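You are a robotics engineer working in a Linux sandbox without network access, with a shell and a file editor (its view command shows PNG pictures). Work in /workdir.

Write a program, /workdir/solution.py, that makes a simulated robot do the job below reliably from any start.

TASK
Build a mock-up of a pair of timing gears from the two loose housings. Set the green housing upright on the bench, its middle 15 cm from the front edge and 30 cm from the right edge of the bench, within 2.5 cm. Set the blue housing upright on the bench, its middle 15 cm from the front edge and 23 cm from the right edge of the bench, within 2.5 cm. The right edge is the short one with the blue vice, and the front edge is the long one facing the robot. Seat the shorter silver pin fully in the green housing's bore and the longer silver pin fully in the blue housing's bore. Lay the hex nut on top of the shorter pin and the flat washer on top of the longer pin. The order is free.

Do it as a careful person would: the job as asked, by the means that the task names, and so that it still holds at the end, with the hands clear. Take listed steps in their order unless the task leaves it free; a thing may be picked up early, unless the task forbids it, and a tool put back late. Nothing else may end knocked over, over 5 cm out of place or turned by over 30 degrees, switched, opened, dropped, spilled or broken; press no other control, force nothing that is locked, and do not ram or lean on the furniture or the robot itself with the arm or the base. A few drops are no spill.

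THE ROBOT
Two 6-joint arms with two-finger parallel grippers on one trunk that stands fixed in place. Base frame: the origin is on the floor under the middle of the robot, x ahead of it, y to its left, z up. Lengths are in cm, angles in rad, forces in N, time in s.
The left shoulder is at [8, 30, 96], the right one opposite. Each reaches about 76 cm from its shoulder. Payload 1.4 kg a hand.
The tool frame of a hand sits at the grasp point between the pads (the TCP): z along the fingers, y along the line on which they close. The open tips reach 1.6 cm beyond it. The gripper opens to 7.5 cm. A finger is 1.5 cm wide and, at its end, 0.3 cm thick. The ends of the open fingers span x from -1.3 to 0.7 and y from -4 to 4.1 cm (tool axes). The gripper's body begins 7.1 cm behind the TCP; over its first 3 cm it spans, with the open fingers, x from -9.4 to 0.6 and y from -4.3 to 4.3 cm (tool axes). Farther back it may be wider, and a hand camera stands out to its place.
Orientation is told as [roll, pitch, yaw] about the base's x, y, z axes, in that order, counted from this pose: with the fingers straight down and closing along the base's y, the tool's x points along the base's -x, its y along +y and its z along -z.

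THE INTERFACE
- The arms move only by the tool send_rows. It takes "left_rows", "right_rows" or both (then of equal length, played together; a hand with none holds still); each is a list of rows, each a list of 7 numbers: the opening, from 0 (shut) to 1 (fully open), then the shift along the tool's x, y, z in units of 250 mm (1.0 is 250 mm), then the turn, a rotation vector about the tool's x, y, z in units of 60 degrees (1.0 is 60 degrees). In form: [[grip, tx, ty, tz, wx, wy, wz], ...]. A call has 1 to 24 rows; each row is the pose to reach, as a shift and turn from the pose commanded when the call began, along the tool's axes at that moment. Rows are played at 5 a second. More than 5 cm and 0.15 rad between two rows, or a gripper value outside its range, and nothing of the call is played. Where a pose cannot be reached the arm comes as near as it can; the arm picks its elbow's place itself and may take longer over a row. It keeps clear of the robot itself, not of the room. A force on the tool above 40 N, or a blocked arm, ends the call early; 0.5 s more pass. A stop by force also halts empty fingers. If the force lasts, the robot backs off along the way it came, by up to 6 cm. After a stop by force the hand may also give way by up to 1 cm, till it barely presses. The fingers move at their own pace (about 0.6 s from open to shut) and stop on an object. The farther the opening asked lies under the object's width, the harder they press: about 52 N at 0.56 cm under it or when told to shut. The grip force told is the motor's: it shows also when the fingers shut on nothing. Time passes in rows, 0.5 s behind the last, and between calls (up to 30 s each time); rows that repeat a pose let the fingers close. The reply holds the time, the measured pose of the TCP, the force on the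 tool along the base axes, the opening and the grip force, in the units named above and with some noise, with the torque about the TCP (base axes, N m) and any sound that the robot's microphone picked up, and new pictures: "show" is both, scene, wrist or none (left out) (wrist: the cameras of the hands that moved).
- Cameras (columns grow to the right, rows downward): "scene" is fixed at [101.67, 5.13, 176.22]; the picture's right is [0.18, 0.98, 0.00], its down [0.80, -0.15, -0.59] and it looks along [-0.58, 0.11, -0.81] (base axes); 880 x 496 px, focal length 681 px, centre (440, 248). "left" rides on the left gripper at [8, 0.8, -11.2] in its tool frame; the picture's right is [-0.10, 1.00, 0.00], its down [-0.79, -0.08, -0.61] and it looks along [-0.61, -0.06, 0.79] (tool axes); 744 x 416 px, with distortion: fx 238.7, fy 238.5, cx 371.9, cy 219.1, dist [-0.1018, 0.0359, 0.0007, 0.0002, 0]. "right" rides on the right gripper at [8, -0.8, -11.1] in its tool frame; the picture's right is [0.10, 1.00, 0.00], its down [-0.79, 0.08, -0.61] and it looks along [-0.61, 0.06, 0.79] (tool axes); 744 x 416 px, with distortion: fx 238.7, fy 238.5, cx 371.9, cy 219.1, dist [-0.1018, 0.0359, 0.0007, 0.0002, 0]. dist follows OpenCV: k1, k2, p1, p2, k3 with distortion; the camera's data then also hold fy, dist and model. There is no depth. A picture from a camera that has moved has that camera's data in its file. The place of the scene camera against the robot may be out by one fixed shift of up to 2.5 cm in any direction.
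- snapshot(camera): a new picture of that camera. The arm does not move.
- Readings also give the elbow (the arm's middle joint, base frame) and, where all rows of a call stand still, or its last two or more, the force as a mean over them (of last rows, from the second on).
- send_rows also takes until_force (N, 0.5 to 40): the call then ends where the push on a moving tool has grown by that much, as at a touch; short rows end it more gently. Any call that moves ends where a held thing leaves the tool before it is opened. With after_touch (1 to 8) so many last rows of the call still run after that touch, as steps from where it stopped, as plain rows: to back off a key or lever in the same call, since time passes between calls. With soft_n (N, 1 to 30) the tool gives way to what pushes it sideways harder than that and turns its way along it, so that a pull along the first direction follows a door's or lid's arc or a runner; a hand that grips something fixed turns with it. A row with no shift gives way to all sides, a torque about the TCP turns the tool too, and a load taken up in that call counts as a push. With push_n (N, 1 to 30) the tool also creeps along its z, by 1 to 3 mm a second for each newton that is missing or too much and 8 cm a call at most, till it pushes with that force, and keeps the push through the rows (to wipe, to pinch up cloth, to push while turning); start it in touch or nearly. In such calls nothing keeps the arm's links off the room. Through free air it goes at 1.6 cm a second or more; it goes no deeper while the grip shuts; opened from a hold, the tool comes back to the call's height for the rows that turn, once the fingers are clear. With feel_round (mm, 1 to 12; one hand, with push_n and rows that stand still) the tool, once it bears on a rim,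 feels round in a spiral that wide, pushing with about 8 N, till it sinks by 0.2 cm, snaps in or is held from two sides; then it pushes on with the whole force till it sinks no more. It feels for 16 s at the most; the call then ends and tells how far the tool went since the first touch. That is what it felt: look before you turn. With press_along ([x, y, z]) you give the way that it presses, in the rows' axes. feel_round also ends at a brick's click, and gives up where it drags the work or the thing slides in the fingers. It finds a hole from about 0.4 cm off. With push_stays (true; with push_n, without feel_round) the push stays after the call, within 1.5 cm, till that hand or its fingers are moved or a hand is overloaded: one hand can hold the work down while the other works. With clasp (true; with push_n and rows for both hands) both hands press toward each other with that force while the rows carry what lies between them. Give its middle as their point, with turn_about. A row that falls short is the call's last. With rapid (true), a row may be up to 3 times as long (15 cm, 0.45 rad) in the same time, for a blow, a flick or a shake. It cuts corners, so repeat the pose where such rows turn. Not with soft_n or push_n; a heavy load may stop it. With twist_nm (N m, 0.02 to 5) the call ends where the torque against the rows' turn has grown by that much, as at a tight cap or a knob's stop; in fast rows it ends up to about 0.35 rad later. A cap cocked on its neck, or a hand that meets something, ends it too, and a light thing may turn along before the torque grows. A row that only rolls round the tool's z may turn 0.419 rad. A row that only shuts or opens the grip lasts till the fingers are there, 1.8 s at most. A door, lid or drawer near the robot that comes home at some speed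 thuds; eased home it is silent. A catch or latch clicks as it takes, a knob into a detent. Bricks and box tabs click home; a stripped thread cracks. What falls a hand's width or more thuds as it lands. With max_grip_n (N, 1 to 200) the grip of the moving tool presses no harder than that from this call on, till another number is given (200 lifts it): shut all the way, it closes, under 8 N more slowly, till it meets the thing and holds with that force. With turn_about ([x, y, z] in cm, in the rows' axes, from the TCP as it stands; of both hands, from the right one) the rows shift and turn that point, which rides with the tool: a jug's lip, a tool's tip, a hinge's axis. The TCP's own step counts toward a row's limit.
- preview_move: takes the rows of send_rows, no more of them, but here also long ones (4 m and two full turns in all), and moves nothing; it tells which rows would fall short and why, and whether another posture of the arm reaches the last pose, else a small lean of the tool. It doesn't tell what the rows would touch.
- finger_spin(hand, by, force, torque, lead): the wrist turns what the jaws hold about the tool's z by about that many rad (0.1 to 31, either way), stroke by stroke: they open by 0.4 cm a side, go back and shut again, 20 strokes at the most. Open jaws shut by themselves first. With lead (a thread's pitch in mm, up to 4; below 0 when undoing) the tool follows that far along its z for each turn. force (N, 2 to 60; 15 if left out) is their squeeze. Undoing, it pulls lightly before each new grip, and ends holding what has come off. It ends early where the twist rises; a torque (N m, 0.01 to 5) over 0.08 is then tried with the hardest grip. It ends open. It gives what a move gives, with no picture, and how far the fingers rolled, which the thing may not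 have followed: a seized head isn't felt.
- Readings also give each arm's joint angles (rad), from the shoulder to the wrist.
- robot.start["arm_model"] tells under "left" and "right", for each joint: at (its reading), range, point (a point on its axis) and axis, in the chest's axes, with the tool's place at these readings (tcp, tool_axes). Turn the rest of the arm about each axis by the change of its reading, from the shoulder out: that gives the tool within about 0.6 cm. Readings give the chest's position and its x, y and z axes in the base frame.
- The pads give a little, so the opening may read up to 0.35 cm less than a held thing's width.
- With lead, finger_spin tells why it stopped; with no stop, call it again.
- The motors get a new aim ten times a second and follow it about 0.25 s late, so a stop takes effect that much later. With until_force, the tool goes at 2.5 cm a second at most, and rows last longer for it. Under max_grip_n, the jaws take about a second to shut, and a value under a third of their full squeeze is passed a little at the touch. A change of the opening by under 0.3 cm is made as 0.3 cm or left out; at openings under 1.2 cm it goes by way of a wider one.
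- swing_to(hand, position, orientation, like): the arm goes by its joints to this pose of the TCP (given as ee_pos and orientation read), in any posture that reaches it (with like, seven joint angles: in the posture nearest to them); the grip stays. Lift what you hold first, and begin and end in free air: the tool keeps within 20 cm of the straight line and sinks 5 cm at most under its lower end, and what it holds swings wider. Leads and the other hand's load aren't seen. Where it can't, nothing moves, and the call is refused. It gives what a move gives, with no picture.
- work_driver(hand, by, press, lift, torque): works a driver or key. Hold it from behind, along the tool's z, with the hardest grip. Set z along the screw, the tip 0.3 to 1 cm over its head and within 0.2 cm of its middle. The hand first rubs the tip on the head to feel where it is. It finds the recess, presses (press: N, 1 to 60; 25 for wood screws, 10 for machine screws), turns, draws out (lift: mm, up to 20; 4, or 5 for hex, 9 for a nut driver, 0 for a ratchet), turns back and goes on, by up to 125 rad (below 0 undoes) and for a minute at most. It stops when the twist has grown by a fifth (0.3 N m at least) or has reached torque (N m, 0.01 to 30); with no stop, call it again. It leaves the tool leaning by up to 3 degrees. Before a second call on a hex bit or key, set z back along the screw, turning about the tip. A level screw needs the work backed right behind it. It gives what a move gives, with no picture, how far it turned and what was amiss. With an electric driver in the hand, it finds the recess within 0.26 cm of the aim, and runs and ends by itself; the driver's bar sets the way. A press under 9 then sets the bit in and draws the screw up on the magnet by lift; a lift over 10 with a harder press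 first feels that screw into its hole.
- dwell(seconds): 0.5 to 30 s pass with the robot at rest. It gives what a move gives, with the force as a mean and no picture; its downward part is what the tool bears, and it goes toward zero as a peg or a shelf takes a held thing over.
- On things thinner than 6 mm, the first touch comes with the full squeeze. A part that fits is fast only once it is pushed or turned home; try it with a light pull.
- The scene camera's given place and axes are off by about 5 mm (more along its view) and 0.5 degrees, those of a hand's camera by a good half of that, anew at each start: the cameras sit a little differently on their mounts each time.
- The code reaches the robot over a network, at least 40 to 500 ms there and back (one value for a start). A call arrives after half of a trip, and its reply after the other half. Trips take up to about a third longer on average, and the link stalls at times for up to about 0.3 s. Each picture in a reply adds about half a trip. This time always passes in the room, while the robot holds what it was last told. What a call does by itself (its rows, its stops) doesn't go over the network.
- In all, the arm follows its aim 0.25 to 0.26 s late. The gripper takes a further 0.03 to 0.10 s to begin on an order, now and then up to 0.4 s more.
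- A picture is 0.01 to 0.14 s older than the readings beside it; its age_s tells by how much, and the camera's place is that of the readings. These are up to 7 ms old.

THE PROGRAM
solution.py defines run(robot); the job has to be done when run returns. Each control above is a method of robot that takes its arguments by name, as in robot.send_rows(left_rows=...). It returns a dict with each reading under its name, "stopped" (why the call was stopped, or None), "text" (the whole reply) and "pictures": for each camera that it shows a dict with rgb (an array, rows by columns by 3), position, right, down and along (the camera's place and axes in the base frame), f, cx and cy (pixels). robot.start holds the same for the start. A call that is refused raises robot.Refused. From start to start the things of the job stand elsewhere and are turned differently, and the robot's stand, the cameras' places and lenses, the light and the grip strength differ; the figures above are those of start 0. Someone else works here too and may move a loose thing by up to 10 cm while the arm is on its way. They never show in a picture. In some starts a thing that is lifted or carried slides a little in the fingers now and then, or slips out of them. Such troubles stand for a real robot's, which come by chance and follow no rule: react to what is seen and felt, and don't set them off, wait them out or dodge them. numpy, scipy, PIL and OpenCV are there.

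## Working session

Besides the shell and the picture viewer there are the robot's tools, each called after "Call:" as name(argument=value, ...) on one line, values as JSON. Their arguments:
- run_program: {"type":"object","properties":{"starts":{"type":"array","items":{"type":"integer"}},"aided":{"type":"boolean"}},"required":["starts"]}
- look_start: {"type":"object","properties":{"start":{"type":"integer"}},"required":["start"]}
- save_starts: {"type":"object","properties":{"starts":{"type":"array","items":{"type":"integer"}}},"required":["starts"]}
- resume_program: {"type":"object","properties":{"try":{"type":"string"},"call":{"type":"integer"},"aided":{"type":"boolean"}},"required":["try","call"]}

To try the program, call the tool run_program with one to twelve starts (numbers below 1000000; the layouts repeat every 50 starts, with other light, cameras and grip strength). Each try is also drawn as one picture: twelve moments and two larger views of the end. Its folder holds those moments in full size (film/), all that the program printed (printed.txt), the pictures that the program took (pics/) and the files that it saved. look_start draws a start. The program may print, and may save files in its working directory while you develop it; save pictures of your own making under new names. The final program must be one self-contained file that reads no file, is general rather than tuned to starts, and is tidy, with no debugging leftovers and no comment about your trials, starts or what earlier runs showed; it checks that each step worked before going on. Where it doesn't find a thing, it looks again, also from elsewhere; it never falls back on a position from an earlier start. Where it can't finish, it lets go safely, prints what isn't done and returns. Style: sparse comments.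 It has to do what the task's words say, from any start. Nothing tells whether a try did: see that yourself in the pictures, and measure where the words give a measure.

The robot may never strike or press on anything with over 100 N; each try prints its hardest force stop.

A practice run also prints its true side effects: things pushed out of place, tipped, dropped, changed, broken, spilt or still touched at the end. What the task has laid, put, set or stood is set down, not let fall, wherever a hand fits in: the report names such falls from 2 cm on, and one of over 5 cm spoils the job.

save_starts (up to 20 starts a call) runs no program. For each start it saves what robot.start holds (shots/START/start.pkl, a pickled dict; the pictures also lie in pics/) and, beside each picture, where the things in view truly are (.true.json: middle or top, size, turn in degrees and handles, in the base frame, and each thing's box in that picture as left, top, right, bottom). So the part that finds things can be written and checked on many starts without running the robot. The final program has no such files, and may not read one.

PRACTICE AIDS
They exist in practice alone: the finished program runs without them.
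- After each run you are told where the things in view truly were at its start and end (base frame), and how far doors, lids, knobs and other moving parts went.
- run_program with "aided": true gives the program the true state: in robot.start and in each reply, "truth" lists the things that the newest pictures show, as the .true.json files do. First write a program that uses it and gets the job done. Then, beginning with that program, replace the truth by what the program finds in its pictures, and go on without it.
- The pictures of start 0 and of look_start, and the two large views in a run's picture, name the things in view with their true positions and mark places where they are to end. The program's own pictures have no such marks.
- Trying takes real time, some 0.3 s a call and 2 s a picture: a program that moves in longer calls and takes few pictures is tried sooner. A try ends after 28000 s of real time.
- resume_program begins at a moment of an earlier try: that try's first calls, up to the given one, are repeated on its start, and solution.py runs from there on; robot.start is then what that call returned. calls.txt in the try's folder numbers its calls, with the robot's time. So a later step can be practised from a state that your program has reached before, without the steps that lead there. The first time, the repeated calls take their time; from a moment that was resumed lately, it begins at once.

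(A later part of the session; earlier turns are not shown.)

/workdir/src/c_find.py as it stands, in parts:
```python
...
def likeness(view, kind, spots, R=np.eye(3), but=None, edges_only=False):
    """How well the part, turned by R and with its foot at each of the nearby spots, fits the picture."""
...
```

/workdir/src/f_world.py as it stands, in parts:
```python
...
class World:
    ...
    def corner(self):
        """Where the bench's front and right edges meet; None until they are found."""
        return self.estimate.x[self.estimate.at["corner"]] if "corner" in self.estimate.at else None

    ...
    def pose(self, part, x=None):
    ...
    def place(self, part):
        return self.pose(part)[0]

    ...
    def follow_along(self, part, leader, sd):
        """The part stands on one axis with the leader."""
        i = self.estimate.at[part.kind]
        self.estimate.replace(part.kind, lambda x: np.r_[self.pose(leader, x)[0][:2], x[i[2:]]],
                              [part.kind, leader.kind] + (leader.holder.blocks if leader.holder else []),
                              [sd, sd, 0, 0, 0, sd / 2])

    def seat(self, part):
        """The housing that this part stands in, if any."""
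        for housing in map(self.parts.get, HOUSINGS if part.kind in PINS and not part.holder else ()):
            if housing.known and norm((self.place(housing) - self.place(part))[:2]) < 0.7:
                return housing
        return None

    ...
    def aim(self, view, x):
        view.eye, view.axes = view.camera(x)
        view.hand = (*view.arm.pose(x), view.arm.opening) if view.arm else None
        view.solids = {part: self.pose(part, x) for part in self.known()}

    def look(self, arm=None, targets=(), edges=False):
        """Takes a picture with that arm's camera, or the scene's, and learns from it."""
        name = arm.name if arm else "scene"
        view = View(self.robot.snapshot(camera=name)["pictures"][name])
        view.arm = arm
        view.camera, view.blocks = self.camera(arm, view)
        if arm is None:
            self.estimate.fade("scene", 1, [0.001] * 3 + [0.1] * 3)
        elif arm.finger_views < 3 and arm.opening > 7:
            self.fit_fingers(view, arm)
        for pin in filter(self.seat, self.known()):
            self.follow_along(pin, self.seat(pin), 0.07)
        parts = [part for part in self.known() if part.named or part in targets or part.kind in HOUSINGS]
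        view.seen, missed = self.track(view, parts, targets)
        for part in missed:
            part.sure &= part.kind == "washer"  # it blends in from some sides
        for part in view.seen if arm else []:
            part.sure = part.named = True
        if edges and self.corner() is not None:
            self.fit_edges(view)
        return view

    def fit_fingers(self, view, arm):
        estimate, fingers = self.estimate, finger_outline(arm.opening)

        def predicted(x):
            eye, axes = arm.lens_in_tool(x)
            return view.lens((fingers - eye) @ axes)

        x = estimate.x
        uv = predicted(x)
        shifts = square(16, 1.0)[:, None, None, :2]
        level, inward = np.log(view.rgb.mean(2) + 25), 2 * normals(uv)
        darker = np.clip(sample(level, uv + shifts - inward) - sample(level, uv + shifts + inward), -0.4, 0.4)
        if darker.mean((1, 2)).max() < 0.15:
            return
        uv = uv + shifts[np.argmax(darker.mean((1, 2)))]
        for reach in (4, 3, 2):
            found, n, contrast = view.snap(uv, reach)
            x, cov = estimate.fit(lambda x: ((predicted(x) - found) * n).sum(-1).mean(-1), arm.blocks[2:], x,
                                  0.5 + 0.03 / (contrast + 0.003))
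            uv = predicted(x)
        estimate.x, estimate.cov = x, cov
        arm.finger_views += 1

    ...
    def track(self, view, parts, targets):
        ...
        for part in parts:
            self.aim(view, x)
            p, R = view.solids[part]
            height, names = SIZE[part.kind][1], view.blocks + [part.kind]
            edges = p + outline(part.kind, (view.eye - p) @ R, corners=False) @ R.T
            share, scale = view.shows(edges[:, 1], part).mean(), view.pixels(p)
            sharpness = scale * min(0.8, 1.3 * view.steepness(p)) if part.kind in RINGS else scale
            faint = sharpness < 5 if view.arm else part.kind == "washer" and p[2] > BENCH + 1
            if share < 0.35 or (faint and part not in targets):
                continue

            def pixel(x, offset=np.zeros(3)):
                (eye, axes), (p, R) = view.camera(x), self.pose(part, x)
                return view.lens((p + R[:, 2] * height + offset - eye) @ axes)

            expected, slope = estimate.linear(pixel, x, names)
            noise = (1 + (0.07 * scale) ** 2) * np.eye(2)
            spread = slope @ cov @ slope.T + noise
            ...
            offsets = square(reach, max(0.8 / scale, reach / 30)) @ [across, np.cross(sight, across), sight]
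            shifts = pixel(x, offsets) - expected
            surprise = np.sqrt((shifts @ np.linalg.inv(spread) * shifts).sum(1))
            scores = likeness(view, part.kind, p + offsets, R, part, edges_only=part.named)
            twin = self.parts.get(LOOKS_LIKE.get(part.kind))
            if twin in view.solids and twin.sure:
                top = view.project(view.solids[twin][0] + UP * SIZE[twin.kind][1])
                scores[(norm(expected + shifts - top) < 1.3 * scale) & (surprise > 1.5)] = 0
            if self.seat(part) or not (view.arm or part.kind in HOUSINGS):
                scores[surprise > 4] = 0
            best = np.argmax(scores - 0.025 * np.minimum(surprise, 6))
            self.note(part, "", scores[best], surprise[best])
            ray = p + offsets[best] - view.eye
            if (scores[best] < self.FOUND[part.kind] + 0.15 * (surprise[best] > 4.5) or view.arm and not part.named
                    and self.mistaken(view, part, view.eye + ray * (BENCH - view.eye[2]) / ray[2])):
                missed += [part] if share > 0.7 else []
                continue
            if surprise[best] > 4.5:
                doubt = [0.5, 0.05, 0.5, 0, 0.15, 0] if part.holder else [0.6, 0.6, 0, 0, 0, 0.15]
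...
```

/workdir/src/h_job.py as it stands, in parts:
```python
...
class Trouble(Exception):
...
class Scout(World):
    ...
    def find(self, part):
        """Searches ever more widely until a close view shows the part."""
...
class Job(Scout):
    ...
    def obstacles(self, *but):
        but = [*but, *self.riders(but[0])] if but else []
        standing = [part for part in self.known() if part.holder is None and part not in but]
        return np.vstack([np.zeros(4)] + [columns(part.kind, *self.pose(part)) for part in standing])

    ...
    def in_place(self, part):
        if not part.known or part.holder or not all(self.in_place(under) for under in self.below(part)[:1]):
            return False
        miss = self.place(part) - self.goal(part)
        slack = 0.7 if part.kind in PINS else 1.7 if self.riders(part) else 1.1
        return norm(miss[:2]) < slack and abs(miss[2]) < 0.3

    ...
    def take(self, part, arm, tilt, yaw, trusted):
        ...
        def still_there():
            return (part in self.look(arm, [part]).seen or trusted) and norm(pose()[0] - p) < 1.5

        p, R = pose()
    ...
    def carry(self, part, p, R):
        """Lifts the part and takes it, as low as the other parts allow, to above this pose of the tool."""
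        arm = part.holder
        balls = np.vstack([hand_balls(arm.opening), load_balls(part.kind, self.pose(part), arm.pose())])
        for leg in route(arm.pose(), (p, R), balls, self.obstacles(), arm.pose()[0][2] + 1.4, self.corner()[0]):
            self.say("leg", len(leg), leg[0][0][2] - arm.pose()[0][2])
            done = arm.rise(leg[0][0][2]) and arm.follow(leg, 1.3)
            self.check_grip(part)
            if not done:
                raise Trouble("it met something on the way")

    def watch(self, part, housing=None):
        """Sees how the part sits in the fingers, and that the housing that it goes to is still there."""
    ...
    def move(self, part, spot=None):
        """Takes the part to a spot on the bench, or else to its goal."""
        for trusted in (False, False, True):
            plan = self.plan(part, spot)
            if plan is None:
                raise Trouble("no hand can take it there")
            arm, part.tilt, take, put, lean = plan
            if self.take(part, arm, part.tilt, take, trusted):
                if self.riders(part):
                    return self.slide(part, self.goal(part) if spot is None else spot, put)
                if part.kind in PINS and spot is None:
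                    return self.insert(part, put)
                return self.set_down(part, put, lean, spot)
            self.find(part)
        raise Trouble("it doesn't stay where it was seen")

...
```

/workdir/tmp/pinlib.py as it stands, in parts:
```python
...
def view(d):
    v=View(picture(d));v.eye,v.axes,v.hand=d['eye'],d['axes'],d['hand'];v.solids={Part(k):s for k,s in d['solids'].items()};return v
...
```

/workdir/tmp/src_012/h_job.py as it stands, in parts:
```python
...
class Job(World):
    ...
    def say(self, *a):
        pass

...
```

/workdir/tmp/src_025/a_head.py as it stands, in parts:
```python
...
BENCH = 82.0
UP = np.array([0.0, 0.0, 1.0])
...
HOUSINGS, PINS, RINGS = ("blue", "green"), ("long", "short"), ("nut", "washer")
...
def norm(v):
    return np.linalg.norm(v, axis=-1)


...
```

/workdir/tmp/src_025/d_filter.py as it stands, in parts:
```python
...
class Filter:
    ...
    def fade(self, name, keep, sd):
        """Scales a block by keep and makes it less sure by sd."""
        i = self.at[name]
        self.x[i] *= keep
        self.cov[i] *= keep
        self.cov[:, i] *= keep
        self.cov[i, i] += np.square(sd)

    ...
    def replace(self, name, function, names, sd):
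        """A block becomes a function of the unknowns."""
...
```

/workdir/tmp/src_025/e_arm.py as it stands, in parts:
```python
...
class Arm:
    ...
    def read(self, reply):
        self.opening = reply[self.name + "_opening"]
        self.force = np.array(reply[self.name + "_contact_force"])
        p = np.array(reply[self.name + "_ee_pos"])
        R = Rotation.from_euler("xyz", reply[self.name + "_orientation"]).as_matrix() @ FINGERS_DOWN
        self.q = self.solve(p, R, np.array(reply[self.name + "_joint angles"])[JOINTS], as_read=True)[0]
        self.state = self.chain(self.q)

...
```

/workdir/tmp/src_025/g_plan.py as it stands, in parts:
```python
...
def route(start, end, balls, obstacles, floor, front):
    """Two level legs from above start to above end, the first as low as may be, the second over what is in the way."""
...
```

```bash
cd /workdir && python3 - <<'E'
def sub(f,a,b):
    s=open(f).read();assert s.count(a)==1,(f,a,s.count(a));open(f,'w').write(s.replace(a,b))
sub('src/f_world.py','''            self.follow_along(pin, self.seat(pin), 0.07)
''','''            self.follow_along(pin, self.seat(pin), 0.07)
        for part in targets:
            if part.holder and part.kind not in RINGS:
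                self.follow_slide(view, part)
''')
sub('src/f_world.py','''    def fit_fingers(self, view, arm):''','''    def follow_slide(self, view, part):
        """Shifts a held part down in the fingers if it shows clearly better there."""
        self.aim(view, self.estimate.x)
        (p, R), drops = self.pose(part), np.arange(0, 2.4, 0.05)
        scores = likeness(view, part.kind, p - np.outer(drops, UP), R, part, edges_only=True)
        if scores.max() > max(scores[:5].max() + 0.06, 0.4):
            self.say("slid", drops[np.argmax(scores)])
            self.estimate.x[self.estimate.at[part.kind][:3]] -= drops[np.argmax(scores)] * UP @ part.holder.pose()[1]
            self.estimate.fade(part.kind, 1, [0.15, 0, 0.15, 0, 0.04, 0])

    def fit_fingers(self, view, arm):''')
sub('src/f_world.py','''            if share < 0.35 or (faint and part not in targets):
''','''            if share < 0.35 or (part not in targets and (faint or part.kind in RINGS and share < 0.7)):
''')
sub('src/f_world.py','''            if self.seat(part) or not (view.arm or part.kind in HOUSINGS):
                scores[surprise > 4] = 0
''','''            stacked = self.seat(part) or not part.holder and p[2] > BENCH + 1
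            if part.kind not in HOUSINGS and (stacked or part not in targets):
                scores[surprise > 4] = 0
''')
sub('src/h_job.py','''            return (part in self.look(arm, [part]).seen or trusted) and norm(pose()[0] - p) < 1.5
''','''            seen = part in self.look(arm, [part]).seen
            return (seen or trusted) and norm(pose()[0] - p) < 1.5 and not self.in_place(part)
''')
sub('src/h_job.py','''            self.find(part)
        raise Trouble("it doesn't stay''','''            if self.in_place(part):
                return
            self.find(part)
        raise Trouble("it doesn't stay''')
sub('src/h_job.py','''        for leg in route(arm.pose(), (p, R), balls, self.obstacles(), arm.pose()[0][2] + 1.4, self.corner()[0]):
            self.say("leg", len(leg), leg[0][0][2] - arm.pose()[0][2])
''','''        legs = route(arm.pose(), (p, R), balls, self.obstacles(), arm.pose()[0][2] + 1.4, self.corner()[0])
        for leg in legs:
            if leg is not legs[0] and part.kind not in RINGS:
                hang = arm.pose()[0][2] - self.place(part)[2]
                self.watch(part)
                slid = max(arm.pose()[0][2] - self.place(part)[2] - hang, 0)
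                leg = [(p + UP * slid, R) for p, R in leg]
            self.say("leg", len(leg), leg[0][0][2] - arm.pose()[0][2])
''')
E
./build.sh dev; grep -n "def put\b" -A14 src/f_world.py | tail -5
```

```text
331-        self.estimate.reset(part.kind, 0, np.zeros(6))
332-        self.estimate.replace(part.kind, where, view.blocks, [0.3, 0.3, 0, 0, 0, 0])
333-        part.turn, part.known = np.eye(3), True
334-        part.named = part.sure = part.turn_known = False
335-        self.track(view, [part], [part])
```

Call:
run_program(starts=[119,150,151,156,157,158,159,160,161,162,163,164], aided=true)

```text
start 119: the program ran to its end; ended at 378 s after 200 calls; force stops 0; side effects: none; picture: runs/027_start119/film.png
truly, at the start (base frame, cm): spare bearing housing middle [40.4, 21.5, 83.0], turned -37.0 degrees; right bench top top [46.0, 29.0, 82.0], turned -90.0 degrees; chipped bearing housing middle [39.7, -25.9, 83.1], turned -82.0 degrees; short aluminium pin middle [47.9, 8.0, 84.4], turned -176.0 degrees; bore top [40.4, 21.5, 82.0], turned -17.0 degrees; aluminium pin middle [49.6, -23.9, 84.8], turned 74.0 degrees; bore top [39.7, -25.9, 82.0], turned -94.0 degrees; nut middle [41.4, 10.6, 82.4], turned 156.0 degrees; washer middle [40.6, -14.6, 82.1], turned 93.0 degrees; parts scale tare button middle [61.4, 20.5, 83.9], slid to -0.0 (shut 0.0, open 0.2); pad of batch cards middle [65.0, 45.0, 82.4], turned -93.0 degrees; parts scale middle [70.0, 26.0, 82.9], turned -90.0 degrees; sponge middle [64.0, 8.0, 83.6]
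truly, at the end (base frame, cm): spare bearing housing middle [47.0, -1.0, 83.0], turned -72.0 degrees; right bench top top [46.0, 29.0, 82.0], turned -90.0 degrees; chipped bearing housing middle [47.1, -8.6, 83.1], turned -60.0 degrees; short aluminium pin middle [47.1, -1.0, 84.4], turned 174.0 degrees; bore top [47.0, -1.0, 82.0], turned -52.0 degrees; aluminium pin middle [47.0, -8.6, 84.8], turned 93.0 degrees; bore top [47.1, -8.6, 82.0], turned -72.0 degrees; nut middle [46.8, -1.2, 87.2], turned 125.0 degrees; washer middle [47.2, -8.5, 87.8], turned 103.0 degrees; parts scale tare button middle [61.4, 20.5, 83.9], slid to -0.0 (shut 0.0, open 0.2); pad of batch cards middle [65.0, 45.0, 82.4], turned -93.0 degrees; vice jaw middle [70.0, -28.7, 88.4], slid to 0.0 (shut 0.0, open 8.0); vice screw bar middle [70.0, -37.5, 86.6], turned to 0.0 degrees (shut 0.0, open 200.0)
truly, parts that move: parts scale tare button slides from 0 (shut) to 2 (open) mm: -0 at the start, -0 to -0 on the way, -0 at the end; vice jaw slides from 0 (shut) to 80 (open) mm: 0 at the start, 0 to 0 on the way, 0 at the end; vice screw bar turns from 0 (shut) to 200 (open) degrees: 0 at the start, 0 to 0 on the way, 0 at the end; spray bottle trigger turns from 0 (shut) to 20 (open) degrees: -0 at the start, -0 to -0 on the way, -0 at the end
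blue 0.6 green 0.0 short 0.1 z2.4 long 0.1 z2.8 nut 0.4 z5.2 washer 0.2 z5.8
looks 60 cpu 18 []

start 150: the program ran to its end; ended at 372 s after 223 calls; force stops 0; side effects: none; picture: runs/027_start150/film.png
truly, at the start (base frame, cm): spare bearing housing middle [44.5, 16.9, 83.0], turned -152.0 degrees; right bench top top [46.0, 29.0, 82.0], turned -90.0 degrees; chipped bearing housing middle [42.0, -21.0, 83.1], turned -90.0 degrees; short aluminium pin middle [55.3, 11.0, 84.4], turned -156.0 degrees; bore top [44.5, 16.9, 82.0], turned -132.0 degrees; aluminium pin middle [44.2, -27.0, 84.8], turned 174.0 degrees; bore top [42.0, -21.0, 82.0], turned -102.0 degrees; nut middle [37.9, -6.0, 82.4], turned -122.0 degrees; washer middle [40.3, -2.4, 82.1], turned 95.0 degrees; parts scale tare button middle [61.4, 20.5, 83.9], slid to -0.0 (shut 0.0, open 0.2); pad of batch cards middle [65.0, 45.0, 82.4], turned -93.0 degrees; parts scale middle [70.0, 26.0, 82.9], turned -90.0 degrees; sponge middle [64.0, 8.0, 83.6]; rubber stamp middle [76.0, 45.0, 85.9], turned -86.0 degrees; lab beaker middle [78.0, 8.0, 86.7], turned -90.0 degrees
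truly, at the end (base frame, cm): spare bearing housing middle [47.0, -0.8, 83.0], turned -171.0 degrees; right bench top top [46.0, 29.0, 82.0], turned -90.0 degrees; chipped bearing housing middle [47.0, -8.3, 83.1], turned -74.0 degrees; short aluminium pin middle [47.0, -0.7, 84.4], turned 178.0 degrees; bore top [47.0, -0.8, 82.0], turned -151.0 degrees; aluminium pin middle [47.0, -8.3, 84.8], turned -163.0 degrees; bore top [47.0, -8.3, 82.0], turned -86.0 degrees; nut middle [47.4, -0.8, 87.2], turned -95.0 degrees; washer middle [47.1, -8.3, 87.8], turned 102.0 degrees; parts scale tare button middle [61.4, 20.5, 83.9], slid to -0.0 (shut 0.0, open 0.2); pad of batch cards middle [65.0, 45.0, 82.4], turned -93.0 degrees; vice jaw middle [70.0, -28.7, 88.4], slid to 0.0 (shut 0.0, open 8.0); vice screw bar middle [70.0, -37.5, 86.6], turned to 0.0 degrees (shut 0.0, open 200.0)
truly, parts that move: parts scale tare button slides from 0 (shut) to 2 (open) mm: -0 at the start, -0 to -0 on the way, -0 at the end; vice jaw slides from 0 (shut) to 80 (open) mm: 0 at the start, 0 to 0 on the way, 0 at the end; vice screw bar turns from 0 (shut) to 200 (open) degrees: 0 at the start, 0 to 0 on the way, 0 at the end; spray bottle trigger turns from 0 (shut) to 20 (open) degrees: -0 at the start, -0 to -0 on the way, -0 at the end
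blue 0.3 green 0.2 short 0.1 z2.4 long 0.0 z2.8 nut 0.4 z5.2 washer 0.1 z5.8
looks 70 cpu 28 []

start 151: the program ran to its end; ended at 364 s after 217 calls; force stops 0; side effects: none; picture: runs/027_start151/film.png
truly, at the start (base frame, cm): spare bearing housing middle [51.0, 22.7, 83.0], turned 173.0 degrees; right bench top top [56.0, 34.0, 82.0], turned -90.0 degrees; chipped bearing housing middle [50.5, -8.5, 83.1], turned -84.0 degrees; short aluminium pin middle [54.2, 11.2, 84.4], turned 82.0 degrees; bore top [51.0, 22.7, 82.0], turned -167.0 degrees; aluminium pin middle [62.0, -19.1, 84.8], turned 64.0 degrees; bore top [50.5, -8.5, 82.0], turned -96.0 degrees; nut middle [49.5, -2.5, 82.4], turned 127.0 degrees; washer middle [43.9, 2.4, 82.1], turned 80.0 degrees
truly, at the end (base frame, cm): spare bearing housing middle [57.2, 4.0, 83.0], turned 154.0 degrees; right bench top top [56.0, 34.0, 82.0], turned -90.0 degrees; chipped bearing housing middle [57.0, -3.2, 83.1], turned -82.0 degrees; short aluminium pin middle [57.2, 4.0, 84.4], turned 76.0 degrees; bore top [57.2, 4.0, 82.0], turned 174.0 degrees; aluminium pin middle [57.1, -3.2, 84.8], turned 81.0 degrees; bore top [57.0, -3.2, 82.0], turned -94.0 degrees; nut middle [57.2, 4.1, 87.2], turned 153.0 degrees; washer middle [56.7, -3.4, 87.8], turned 71.0 degrees
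truly, parts that move: vice jaw slides from 0 (shut) to 80 (open) mm: 0 at the start, 0 to 0 on the way, 0 at the end; vice screw bar turns from 0 (shut) to 200 (open) degrees: 0 at the start, 0 to 0 on the way, 0 at the end; spray bottle trigger turns from 0 (shut) to 20 (open) degrees: -0 at the start, -0 to -0 on the way, -0 at the end; parts scale tare button slides from 0 (shut) to 2 (open) mm: -0 at the start, -0 to -0 on the way, -0 at the end
blue 0.2 green 0.2 short 0.0 z2.4 long 0.1 z2.8 nut 0.1 z5.2 washer 0.4 z5.8
looks 61 cpu 24 []

start 156: the program ran to its end; ended at 432 s after 209 calls; force stops 0; side effects: none; picture: runs/027_start156/film.png
truly, at the start (base frame, cm): spare bearing housing middle [46.8, 22.0, 83.0], turned 9.0 degrees; right bench top top [51.0, 29.0, 82.0], turned -90.0 degrees; chipped bearing housing middle [43.7, -19.0, 83.1], turned -37.0 degrees; short aluminium pin middle [51.4, 5.0, 84.4], turned -60.0 degrees; bore top [46.8, 22.0, 82.0], turned 29.0 degrees; aluminium pin middle [59.6, -14.0, 84.8], turned -75.0 degrees; bore top [43.7, -19.0, 82.0], turned -49.0 degrees; nut middle [38.3, 9.8, 82.4], turned -163.0 degrees; washer middle [39.7, -6.9, 82.1], turned 52.0 degrees
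truly, at the end (base frame, cm): spare bearing housing middle [52.1, -0.8, 83.0], turned -33.0 degrees; right bench top top [51.0, 29.0, 82.0], turned -90.0 degrees; chipped bearing housing middle [52.1, -8.4, 83.1], turned -27.0 degrees; short aluminium pin middle [52.1, -0.8, 84.4], turned -64.0 degrees; bore top [52.1, -0.8, 82.0], turned -13.0 degrees; aluminium pin middle [52.1, -8.3, 84.8], turned -57.0 degrees; bore top [52.1, -8.4, 82.0], turned -39.0 degrees; nut middle [52.1, -0.8, 87.2], turned -153.0 degrees; washer middle [51.9, -8.4, 87.8], turned 41.0 degrees; parts scale tare button middle [66.4, 20.5, 83.9], slid to -0.0 (shut 0.0, open 0.2)
truly, parts that move: parts scale tare button slides from 0 (shut) to 2 (open) mm: -0 at the start, -0 to -0 on the way, -0 at the end; vice jaw slides from 0 (shut) to 80 (open) mm: 0 at the start, 0 to 0 on the way, 0 at the end; vice screw bar turns from 0 (shut) to 200 (open) degrees: 0 at the start, 0 to 0 on the way, 0 at the end; spray bottle trigger turns from 0 (shut) to 20 (open) degrees: -0 at the start, -0 to -0 on the way, -0 at the end
blue 0.4 green 0.2 short 0.0 z2.4 long 0.1 z2.8 nut 0.0 z5.2 washer 0.2 z5.8
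looks 61 cpu 20 []

start 157: the program ran to its end; ended at 428 s after 235 calls; force stops 0; side effects: none; picture: runs/027_start157/film.png
truly, at the start (base frame, cm): spare bearing housing middle [48.4, 28.6, 83.0], turned -76.0 degrees; right bench top top [51.0, 34.0, 82.0], turned -90.0 degrees; chipped bearing housing middle [45.4, -6.6, 83.1], turned 161.0 degrees; short aluminium pin middle [58.0, 31.0, 84.4], turned 67.0 degrees; bore top [48.4, 28.6, 82.0], turned -56.0 degrees; aluminium pin middle [59.3, -2.9, 84.8], turned 120.0 degrees; bore top [45.4, -6.6, 82.0], turned 149.0 degrees; nut middle [49.2, 15.3, 82.4], turned 64.0 degrees; washer middle [52.5, -12.1, 82.1], turned 133.0 degrees; vice screw bar middle [75.0, -32.5, 86.6], turned to 0.0 degrees (shut 0.0, open 200.0); vice jaw middle [75.0, -23.7, 88.4], slid to 0.0 (shut 0.0, open 8.0)
truly, at the end (base frame, cm): spare bearing housing middle [52.0, 4.4, 83.0], turned -104.0 degrees; right bench top top [51.0, 34.0, 82.0], turned -90.0 degrees; chipped bearing housing middle [52.0, -3.4, 83.1], turned 160.0 degrees; short aluminium pin middle [52.0, 4.4, 84.4], turned 36.0 degrees; bore top [52.0, 4.4, 82.0], turned -84.0 degrees; aluminium pin middle [52.0, -3.3, 84.8], turned 123.0 degrees; bore top [52.0, -3.4, 82.0], turned 148.0 degrees; nut middle [51.9, 4.2, 87.2], turned 29.0 degrees; washer middle [51.9, -3.4, 87.8], turned 105.0 degrees; parts scale tare button middle [66.4, 25.5, 83.9], slid to -0.0 (shut 0.0, open 0.2)
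truly, parts that move: vice screw bar turns from 0 (shut) to 200 (open) degrees: 0 at the start, 0 to 0 on the way, 0 at the end; vice jaw slides from 0 (shut) to 80 (open) mm: 0 at the start, 0 to 0 on the way, 0 at the end; parts scale tare button slides from 0 (shut) to 2 (open) mm: -0 at the start, -0 to -0 on the way, -0 at the end; spray bottle trigger turns from 0 (shut) to 20 (open) degrees: -0 at the start, -0 to -0 on the way, -0 at the end
blue 0.4 green 0.4 short 0.0 z2.4 long 0.1 z2.8 nut 0.2 z5.2 washer 0.1 z5.8
looks 68 cpu 23 ['SLIP', 'washer it slipped out']

start 158: the program ran to its end; ended at 421 s after 220 calls; force stops 0; side effects: none; picture: runs/027_start158/film.png
truly, at the start (base frame, cm): spare bearing housing middle [50.5, 20.1, 83.0], turned 71.0 degrees; right bench top top [56.0, 29.0, 82.0], turned -90.0 degrees; chipped bearing housing middle [48.2, -11.3, 83.1], turned -177.0 degrees; short aluminium pin middle [61.0, 12.7, 84.4], turned 119.0 degrees; bore top [50.5, 20.1, 82.0], turned 91.0 degrees; aluminium pin middle [60.8, -14.1, 84.8], turned 134.0 degrees; bore top [48.2, -11.3, 82.0], turned 171.0 degrees; nut middle [51.9, 8.0, 82.4], turned 62.0 degrees; washer middle [48.1, -5.5, 82.1], turned -45.0 degrees
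truly, at the end (base frame, cm): spare bearing housing middle [57.9, -0.9, 83.0], turned 54.0 degrees; right bench top top [56.0, 29.0, 82.0], turned -90.0 degrees; chipped bearing housing middle [57.2, -8.2, 83.1], turned -177.0 degrees; short aluminium pin middle [57.9, -0.9, 84.4], turned 105.0 degrees; bore top [57.9, -0.9, 82.0], turned 74.0 degrees; aluminium pin middle [57.2, -8.1, 84.8], turned 140.0 degrees; bore top [57.2, -8.2, 82.0], turned 171.0 degrees; nut middle [57.8, -1.0, 87.2], turned 66.0 degrees; washer middle [57.1, -8.2, 87.8], turned -52.0 degrees
truly, parts that move: vice jaw slides from 0 (shut) to 80 (open) mm: 0 at the start, 0 to 0 on the way, 0 at the end; parts scale tare button slides from 0 (shut) to 2 (open) mm: -0 at the start, -0 to -0 on the way, -0 at the end; spray bottle trigger turns from 0 (shut) to 20 (open) degrees: -0 at the start, -0 to -0 on the way, -0 at the end; vice screw bar turns from 0 (shut) to 200 (open) degrees: 0 at the start, 0 to 0 on the way, 0 at the end
blue 0.3 green 0.9 short 0.0 z2.4 long 0.1 z2.8 nut 0.1 z5.2 washer 0.1 z5.8
looks 63 cpu 23 []

start 159: the program ran to its end; ended at 341 s after 207 calls; force stops 0; side effects: none; picture: runs/027_start159/film.png
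truly, at the start (base frame, cm): spare bearing housing middle [46.9, 27.3, 83.0], turned 30.0 degrees; right bench top top [51.0, 34.0, 82.0], turned -90.0 degrees; chipped bearing housing middle [46.1, -11.9, 83.1], turned -92.0 degrees; short aluminium pin middle [58.2, 22.4, 84.4], turned 141.0 degrees; bore top [46.9, 27.3, 82.0], turned 50.0 degrees; aluminium pin middle [64.1, -18.4, 84.8], turned 25.0 degrees; bore top [46.1, -11.9, 82.0], turned -104.0 degrees; nut middle [41.5, 20.2, 82.4], turned 84.0 degrees; washer middle [38.4, -7.7, 82.1], turned 148.0 degrees
truly, at the end (base frame, cm): spare bearing housing middle [52.2, 3.6, 83.0], turned 4.0 degrees; right bench top top [51.0, 34.0, 82.0], turned -90.0 degrees; chipped bearing housing middle [52.0, -3.4, 83.1], turned -85.0 degrees; short aluminium pin middle [52.2, 3.6, 84.4], turned 120.0 degrees; bore top [52.2, 3.6, 82.0], turned 24.0 degrees; aluminium pin middle [52.0, -3.4, 84.8], turned 54.0 degrees; bore top [52.0, -3.4, 82.0], turned -97.0 degrees; nut middle [52.3, 3.6, 87.2], turned 90.0 degrees; washer middle [52.0, -3.6, 87.8], turned 144.0 degrees; parts scale tare button middle [66.4, 25.5, 83.9], slid to -0.0 (shut 0.0, open 0.2)
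truly, parts that move: parts scale tare button slides from 0 (shut) to 2 (open) mm: -0 at the start, -0 to -0 on the way, -0 at the end; vice jaw slides from 0 (shut) to 80 (open) mm: 0 at the start, 0 to 0 on the way, 0 at the end; vice screw bar turns from 0 (shut) to 200 (open) degrees: 0 at the start, 0 to 0 on the way, 0 at the end; spray bottle trigger turns from 0 (shut) to 20 (open) degrees: -0 at the start, -0 to -0 on the way, -0 at the end; third right small parts cabinet drawer slides from 0 (shut) to 125 (open) mm: 0 at the start, 0 to 0 on the way, 0 at the end; bottom right small parts cabinet drawer slides from 0 (shut) to 125 (open) mm: 0 at the start, 0 to 0 on the way, 0 at the end
blue 0.4 green 0.4 short 0.0 z2.4 long 0.0 z2.8 nut 0.1 z5.2 washer 0.2 z5.8
looks 59 cpu 20 []

start 160: the program ran to its end; ended at 366 s after 234 calls; force stops 0; side effects: none; picture: runs/027_start160/film.png
truly, at the start (base frame, cm): spare bearing housing middle [47.1, 17.7, 83.0], turned 36.0 degrees; right bench top top [51.0, 34.0, 82.0], turned -90.0 degrees; chipped bearing housing middle [48.3, -19.0, 83.1], turned -177.0 degrees; short aluminium pin middle [50.9, 29.4, 84.4], turned 29.0 degrees; bore top [47.1, 17.7, 82.0], turned 56.0 degrees; aluminium pin middle [64.7, -0.5, 84.8], turned -172.0 degrees; bore top [48.3, -19.0, 82.0], turned 171.0 degrees; nut middle [55.3, 10.6, 82.4], turned -39.0 degrees; washer middle [46.2, -5.2, 82.1], turned -171.0 degrees; vice screw bar middle [75.0, -32.5, 86.6], turned to 0.0 degrees (shut 0.0, open 200.0); vice jaw middle [75.0, -23.7, 88.4], slid to 0.0 (shut 0.0, open 8.0)
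truly, at the end (base frame, cm): spare bearing housing middle [51.9, 4.5, 83.0], turned 24.0 degrees; right bench top top [51.0, 34.0, 82.0], turned -90.0 degrees; chipped bearing housing middle [52.2, -3.2, 83.1], turned -155.0 degrees; short aluminium pin middle [51.9, 4.5, 84.4], turned 0.0 degrees; bore top [51.9, 4.5, 82.0], turned 44.0 degrees; aluminium pin middle [52.2, -3.2, 84.8], turned 170.0 degrees; bore top [52.2, -3.2, 82.0], turned -167.0 degrees; nut middle [51.8, 4.5, 87.2], turned -29.0 degrees; washer middle [51.8, -3.5, 87.8], turned -163.0 degrees; parts scale tare button middle [66.4, 25.5, 83.9], slid to -0.0 (shut 0.0, open 0.2)
truly, parts that move: vice screw bar turns from 0 (shut) to 200 (open) degrees: 0 at the start, 0 to 0 on the way, 0 at the end; vice jaw slides from 0 (shut) to 80 (open) mm: 0 at the start, 0 to 0 on the way, 0 at the end; parts scale tare button slides from 0 (shut) to 2 (open) mm: -0 at the start, -0 to -0 on the way, -0 at the end; spray bottle trigger turns from 0 (shut) to 20 (open) degrees: -0 at the start, -0 to -0 on the way, -0 at the end
blue 0.3 green 0.5 short 0.0 z2.4 long 0.0 z2.8 nut 0.1 z5.2 washer 0.5 z5.8
looks 67 cpu 23 []

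start 161: the program ran to its end; ended at 442 s after 224 calls; force stops 0; side effects: none; picture: runs/027_start161/film.png
truly, at the start (base frame, cm): spare bearing housing middle [41.7, 19.0, 83.0], turned 0.0 degrees; right bench top top [46.0, 29.0, 82.0], turned -90.0 degrees; chipped bearing housing middle [41.2, -22.5, 83.1], turned -168.0 degrees; short aluminium pin middle [51.6, 15.1, 84.4], turned -162.0 degrees; bore top [41.7, 19.0, 82.0], turned 20.0 degrees; aluminium pin middle [58.3, -12.2, 84.8], turned 103.0 degrees; bore top [41.2, -22.5, 82.0], turned -180.0 degrees; nut middle [41.3, -7.1, 82.4], turned -117.0 degrees; washer middle [39.0, -13.6, 82.1], turned -146.0 degrees; parts scale tare button middle [61.4, 20.5, 83.9], slid to -0.0 (shut 0.0, open 0.2); pad of batch cards middle [65.0, 45.0, 82.4], turned -93.0 degrees; parts scale middle [70.0, 26.0, 82.9], turned -90.0 degrees; sponge middle [64.0, 8.0, 83.6]; rubber stamp middle [76.0, 45.0, 85.9], turned -86.0 degrees; lab beaker middle [78.0, 8.0, 86.7], turned -90.0 degrees
truly, at the end (base frame, cm): spare bearing housing middle [47.1, 0.2, 83.0], turned -16.0 degrees; right bench top top [46.0, 29.0, 82.0], turned -90.0 degrees; chipped bearing housing middle [46.9, -7.7, 83.1], turned -151.0 degrees; short aluminium pin middle [47.1, 0.2, 84.4], turned -180.0 degrees; bore top [47.1, 0.2, 82.0], turned 4.0 degrees; aluminium pin middle [47.0, -7.8, 84.8], turned 132.0 degrees; bore top [46.9, -7.7, 82.0], turned -163.0 degrees; nut middle [47.2, 0.2, 87.2], turned -84.0 degrees; washer middle [46.6, -7.8, 87.8], turned -136.0 degrees; parts scale tare button middle [61.4, 20.5, 83.9], slid to -0.0 (shut 0.0, open 0.2); pad of batch cards middle [65.0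, 45.0, 82.4], turned -93.0 degrees
truly, parts that move: parts scale tare button slides from 0 (shut) to 2 (open) mm: -0 at the start, -0 to -0 on the way, -0 at the end; vice jaw slides from 0 (shut) to 80 (open) mm: 0 at the start, 0 to 0 on the way, 0 at the end; vice screw bar turns from 0 (shut) to 200 (open) degrees: 0 at the start, 0 to 0 on the way, 0 at the end; spray bottle trigger turns from 0 (shut) to 20 (open) degrees: -0 at the start, -0 to -0 on the way, -0 at the end
blue 0.3 green 1.2 short 0.0 z2.4 long 0.1 z2.8 nut 0.1 z5.2 washer 0.4 z5.8
looks 67 cpu 21 ['SLIP', 'washer it slipped out']

start 162: the program ran to its end; ended at 344 s after 195 calls; force stops 0; side effects: none; picture: runs/027_start162/film.png
truly, at the start (base frame, cm): spare bearing housing middle [41.7, 10.6, 83.0], turned -88.0 degrees; right bench top top [46.0, 29.0, 82.0], turned -90.0 degrees; chipped bearing housing middle [39.9, -13.5, 83.1], turned -3.0 degrees; short aluminium pin middle [42.9, 20.8, 84.4], turned -115.0 degrees; bore top [41.7, 10.6, 82.0], turned -68.0 degrees; aluminium pin middle [59.8, -25.3, 84.8], turned 23.0 degrees; bore top [39.9, -13.5, 82.0], turned -15.0 degrees; nut middle [34.0, 1.3, 82.4], turned -23.0 degrees; washer middle [36.9, -20.4, 82.1], turned -81.0 degrees; parts scale tare button middle [61.4, 20.5, 83.9], slid to -0.0 (shut 0.0, open 0.2); pad of batch cards middle [65.0, 45.0, 82.4], turned -93.0 degrees; parts scale middle [70.0, 26.0, 82.9], turned -90.0 degrees; sponge middle [64.0, 8.0, 83.6]; rubber stamp middle [76.0, 45.0, 85.9], turned -86.0 degrees; lab beaker middle [78.0, 8.0, 86.7], turned -90.0 degrees
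truly, at the end (base frame, cm): spare bearing housing middle [47.3, -0.9, 83.0], turned -98.0 degrees; right bench top top [46.0, 29.0, 82.0], turned -90.0 degrees; chipped bearing housing middle [46.9, -8.5, 83.1], turned -1.0 degrees; short aluminium pin middle [47.3, -0.9, 84.4], turned -137.0 degrees; bore top [47.3, -0.9, 82.0], turned -78.0 degrees; aluminium pin middle [46.9, -8.5, 84.8], turned 46.0 degrees; bore top [46.9, -8.5, 82.0], turned -13.0 degrees; nut middle [47.2, -1.1, 87.2], turned -25.0 degrees; washer middle [47.0, -8.5, 87.8], turned -77.0 degrees; parts scale tare button middle [61.4, 20.5, 83.9], slid to -0.0 (shut 0.0, open 0.2); pad of batch cards middle [65.0, 45.0, 82.4], turned -93.0 degrees
truly, parts that move: parts scale tare button slides from 0 (shut) to 2 (open) mm: -0 at the start, -0 to -0 on the way, -0 at the end; vice jaw slides from 0 (shut) to 80 (open) mm: 0 at the start, 0 to 0 on the way, 0 at the end; vice screw bar turns from 0 (shut) to 200 (open) degrees: 0 at the start, 0 to 0 on the way, 0 at the end; spray bottle trigger turns from 0 (shut) to 20 (open) degrees: -0 at the start, -0 to -0 on the way, -0 at the end
blue 0.5 green 0.3 short 0.0 z2.4 long 0.0 z2.8 nut 0.2 z5.2 washer 0.1 z5.8
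looks 61 cpu 20 []

start 163: the program ran to its end; ended at 354 s after 209 calls; force stops 0; side effects: none; picture: runs/027_start163/film.png
truly, at the start (base frame, cm): spare bearing housing middle [47.8, 10.0, 83.0], turned 10.0 degrees; right bench top top [51.0, 29.0, 82.0], turned -90.0 degrees; chipped bearing housing middle [48.1, -15.2, 83.1], turned -7.0 degrees; short aluminium pin middle [54.4, 12.8, 84.4], turned -27.0 degrees; bore top [47.8, 10.0, 82.0], turned 30.0 degrees; aluminium pin middle [58.0, -5.5, 84.8], turned -95.0 degrees; bore top [48.1, -15.2, 82.0], turned -19.0 degrees; nut middle [42.3, -5.7, 82.4], turned 98.0 degrees; washer middle [46.3, -0.7, 82.1], turned -99.0 degrees
truly, at the end (base frame, cm): spare bearing housing middle [51.9, -0.6, 83.0], turned 3.0 degrees; right bench top top [51.0, 29.0, 82.0], turned -90.0 degrees; chipped bearing housing middle [51.8, -8.4, 83.1], turned -1.0 degrees; short aluminium pin middle [51.9, -0.6, 84.4], turned -42.0 degrees; bore top [51.9, -0.6, 82.0], turned 23.0 degrees; aluminium pin middle [51.9, -8.4, 84.8], turned -95.0 degrees; bore top [51.8, -8.4, 82.0], turned -13.0 degrees; nut middle [52.0, -0.5, 87.2], turned 93.0 degrees; washer middle [51.8, -8.4, 87.8], turned -79.0 degrees; parts scale tare button middle [66.4, 20.5, 83.9], slid to -0.0 (shut 0.0, open 0.2)
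truly, parts that move: parts scale tare button slides from 0 (shut) to 2 (open) mm: -0 at the start, -0 to -0 on the way, -0 at the end; vice jaw slides from 0 (shut) to 80 (open) mm: 0 at the start, 0 to 0 on the way, 0 at the end; vice screw bar turns from 0 (shut) to 200 (open) degrees: 0 at the start, 0 to 0 on the way, 0 at the end; spray bottle trigger turns from 0 (shut) to 20 (open) degrees: -0 at the start, -0 to -0 on the way, -0 at the end
blue 0.4 green 0.4 short 0.0 z2.4 long 0.1 z2.8 nut 0.1 z5.2 washer 0.1 z5.8
looks 65 cpu 25 []

start 164: the program ran to its end; ended at 397 s after 217 calls; force stops 0; side effects: none; picture: runs/027_start164/film.png
truly, at the start (base frame, cm): spare bearing housing middle [48.1, 24.1, 83.0], turned -160.0 degrees; right bench top top [51.0, 29.0, 82.0], turned -90.0 degrees; chipped bearing housing middle [46.0, -19.9, 83.1], turned -4.0 degrees; short aluminium pin middle [57.1, 22.5, 84.4], turned -15.0 degrees; bore top [48.1, 24.1, 82.0], turned -140.0 degrees; aluminium pin middle [56.3, -21.8, 84.8], turned -96.0 degrees; bore top [46.0, -19.9, 82.0], turned -16.0 degrees; nut middle [41.6, -1.0, 82.4], turned -93.0 degrees; washer middle [40.6, -21.9, 82.1], turned -156.0 degrees
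truly, at the end (base frame, cm): spare bearing housing middle [51.9, -1.1, 83.0], turned 171.0 degrees; right bench top top [51.0, 29.0, 82.0], turned -90.0 degrees; chipped bearing housing middle [51.8, -8.1, 83.1], turned 7.0 degrees; short aluminium pin middle [52.0, -1.1, 84.4], turned -36.0 degrees; bore top [51.9, -1.1, 82.0], turned -169.0 degrees; aluminium pin middle [51.8, -8.1, 84.8], turned -80.0 degrees; bore top [51.8, -8.1, 82.0], turned -5.0 degrees; nut middle [51.9, -1.2, 87.2], turned -89.0 degrees; washer middle [51.5, -8.0, 87.8], turned -140.0 degrees
truly, parts that move: parts scale tare button slides from 0 (shut) to 2 (open) mm: -0 at the start, -0 to -0 on the way, -0 at the end; vice jaw slides from 0 (shut) to 80 (open) mm: 0 at the start, 0 to 0 on the way, 0 at the end; vice screw bar turns from 0 (shut) to 200 (open) degrees: 0 at the start, 0 to 0 on the way, 0 at the end; spray bottle trigger turns from 0 (shut) to 20 (open) degrees: -0 at the start, -0 to -0 on the way, -0 at the end
blue 0.2 green 0.1 short 0.1 z2.4 long 0.0 z2.8 nut 0.1 z5.2 washer 0.3 z5.8
looks 66 cpu 24 []
```

```bash
cd /workdir; ls; wc -l src/*; ls runs | tail -15
```

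```text
__pycache__
build.sh
dev
pics
runs
shots
solution.py
src
start0
tmp
   60 src/a_head.py
  190 src/b_view.py
  135 src/c_find.py
   59 src/d_filter.py
  218 src/e_arm.py
  335 src/f_world.py
  102 src/g_plan.py
  475 src/h_job.py
 1574 total
026_start153
026_start154
026_start155
027_start119
027_start150
027_start151
027_start156
027_start157
027_start158
027_start159
027_start160
027_start161
027_start162
027_start163
027_start164
```

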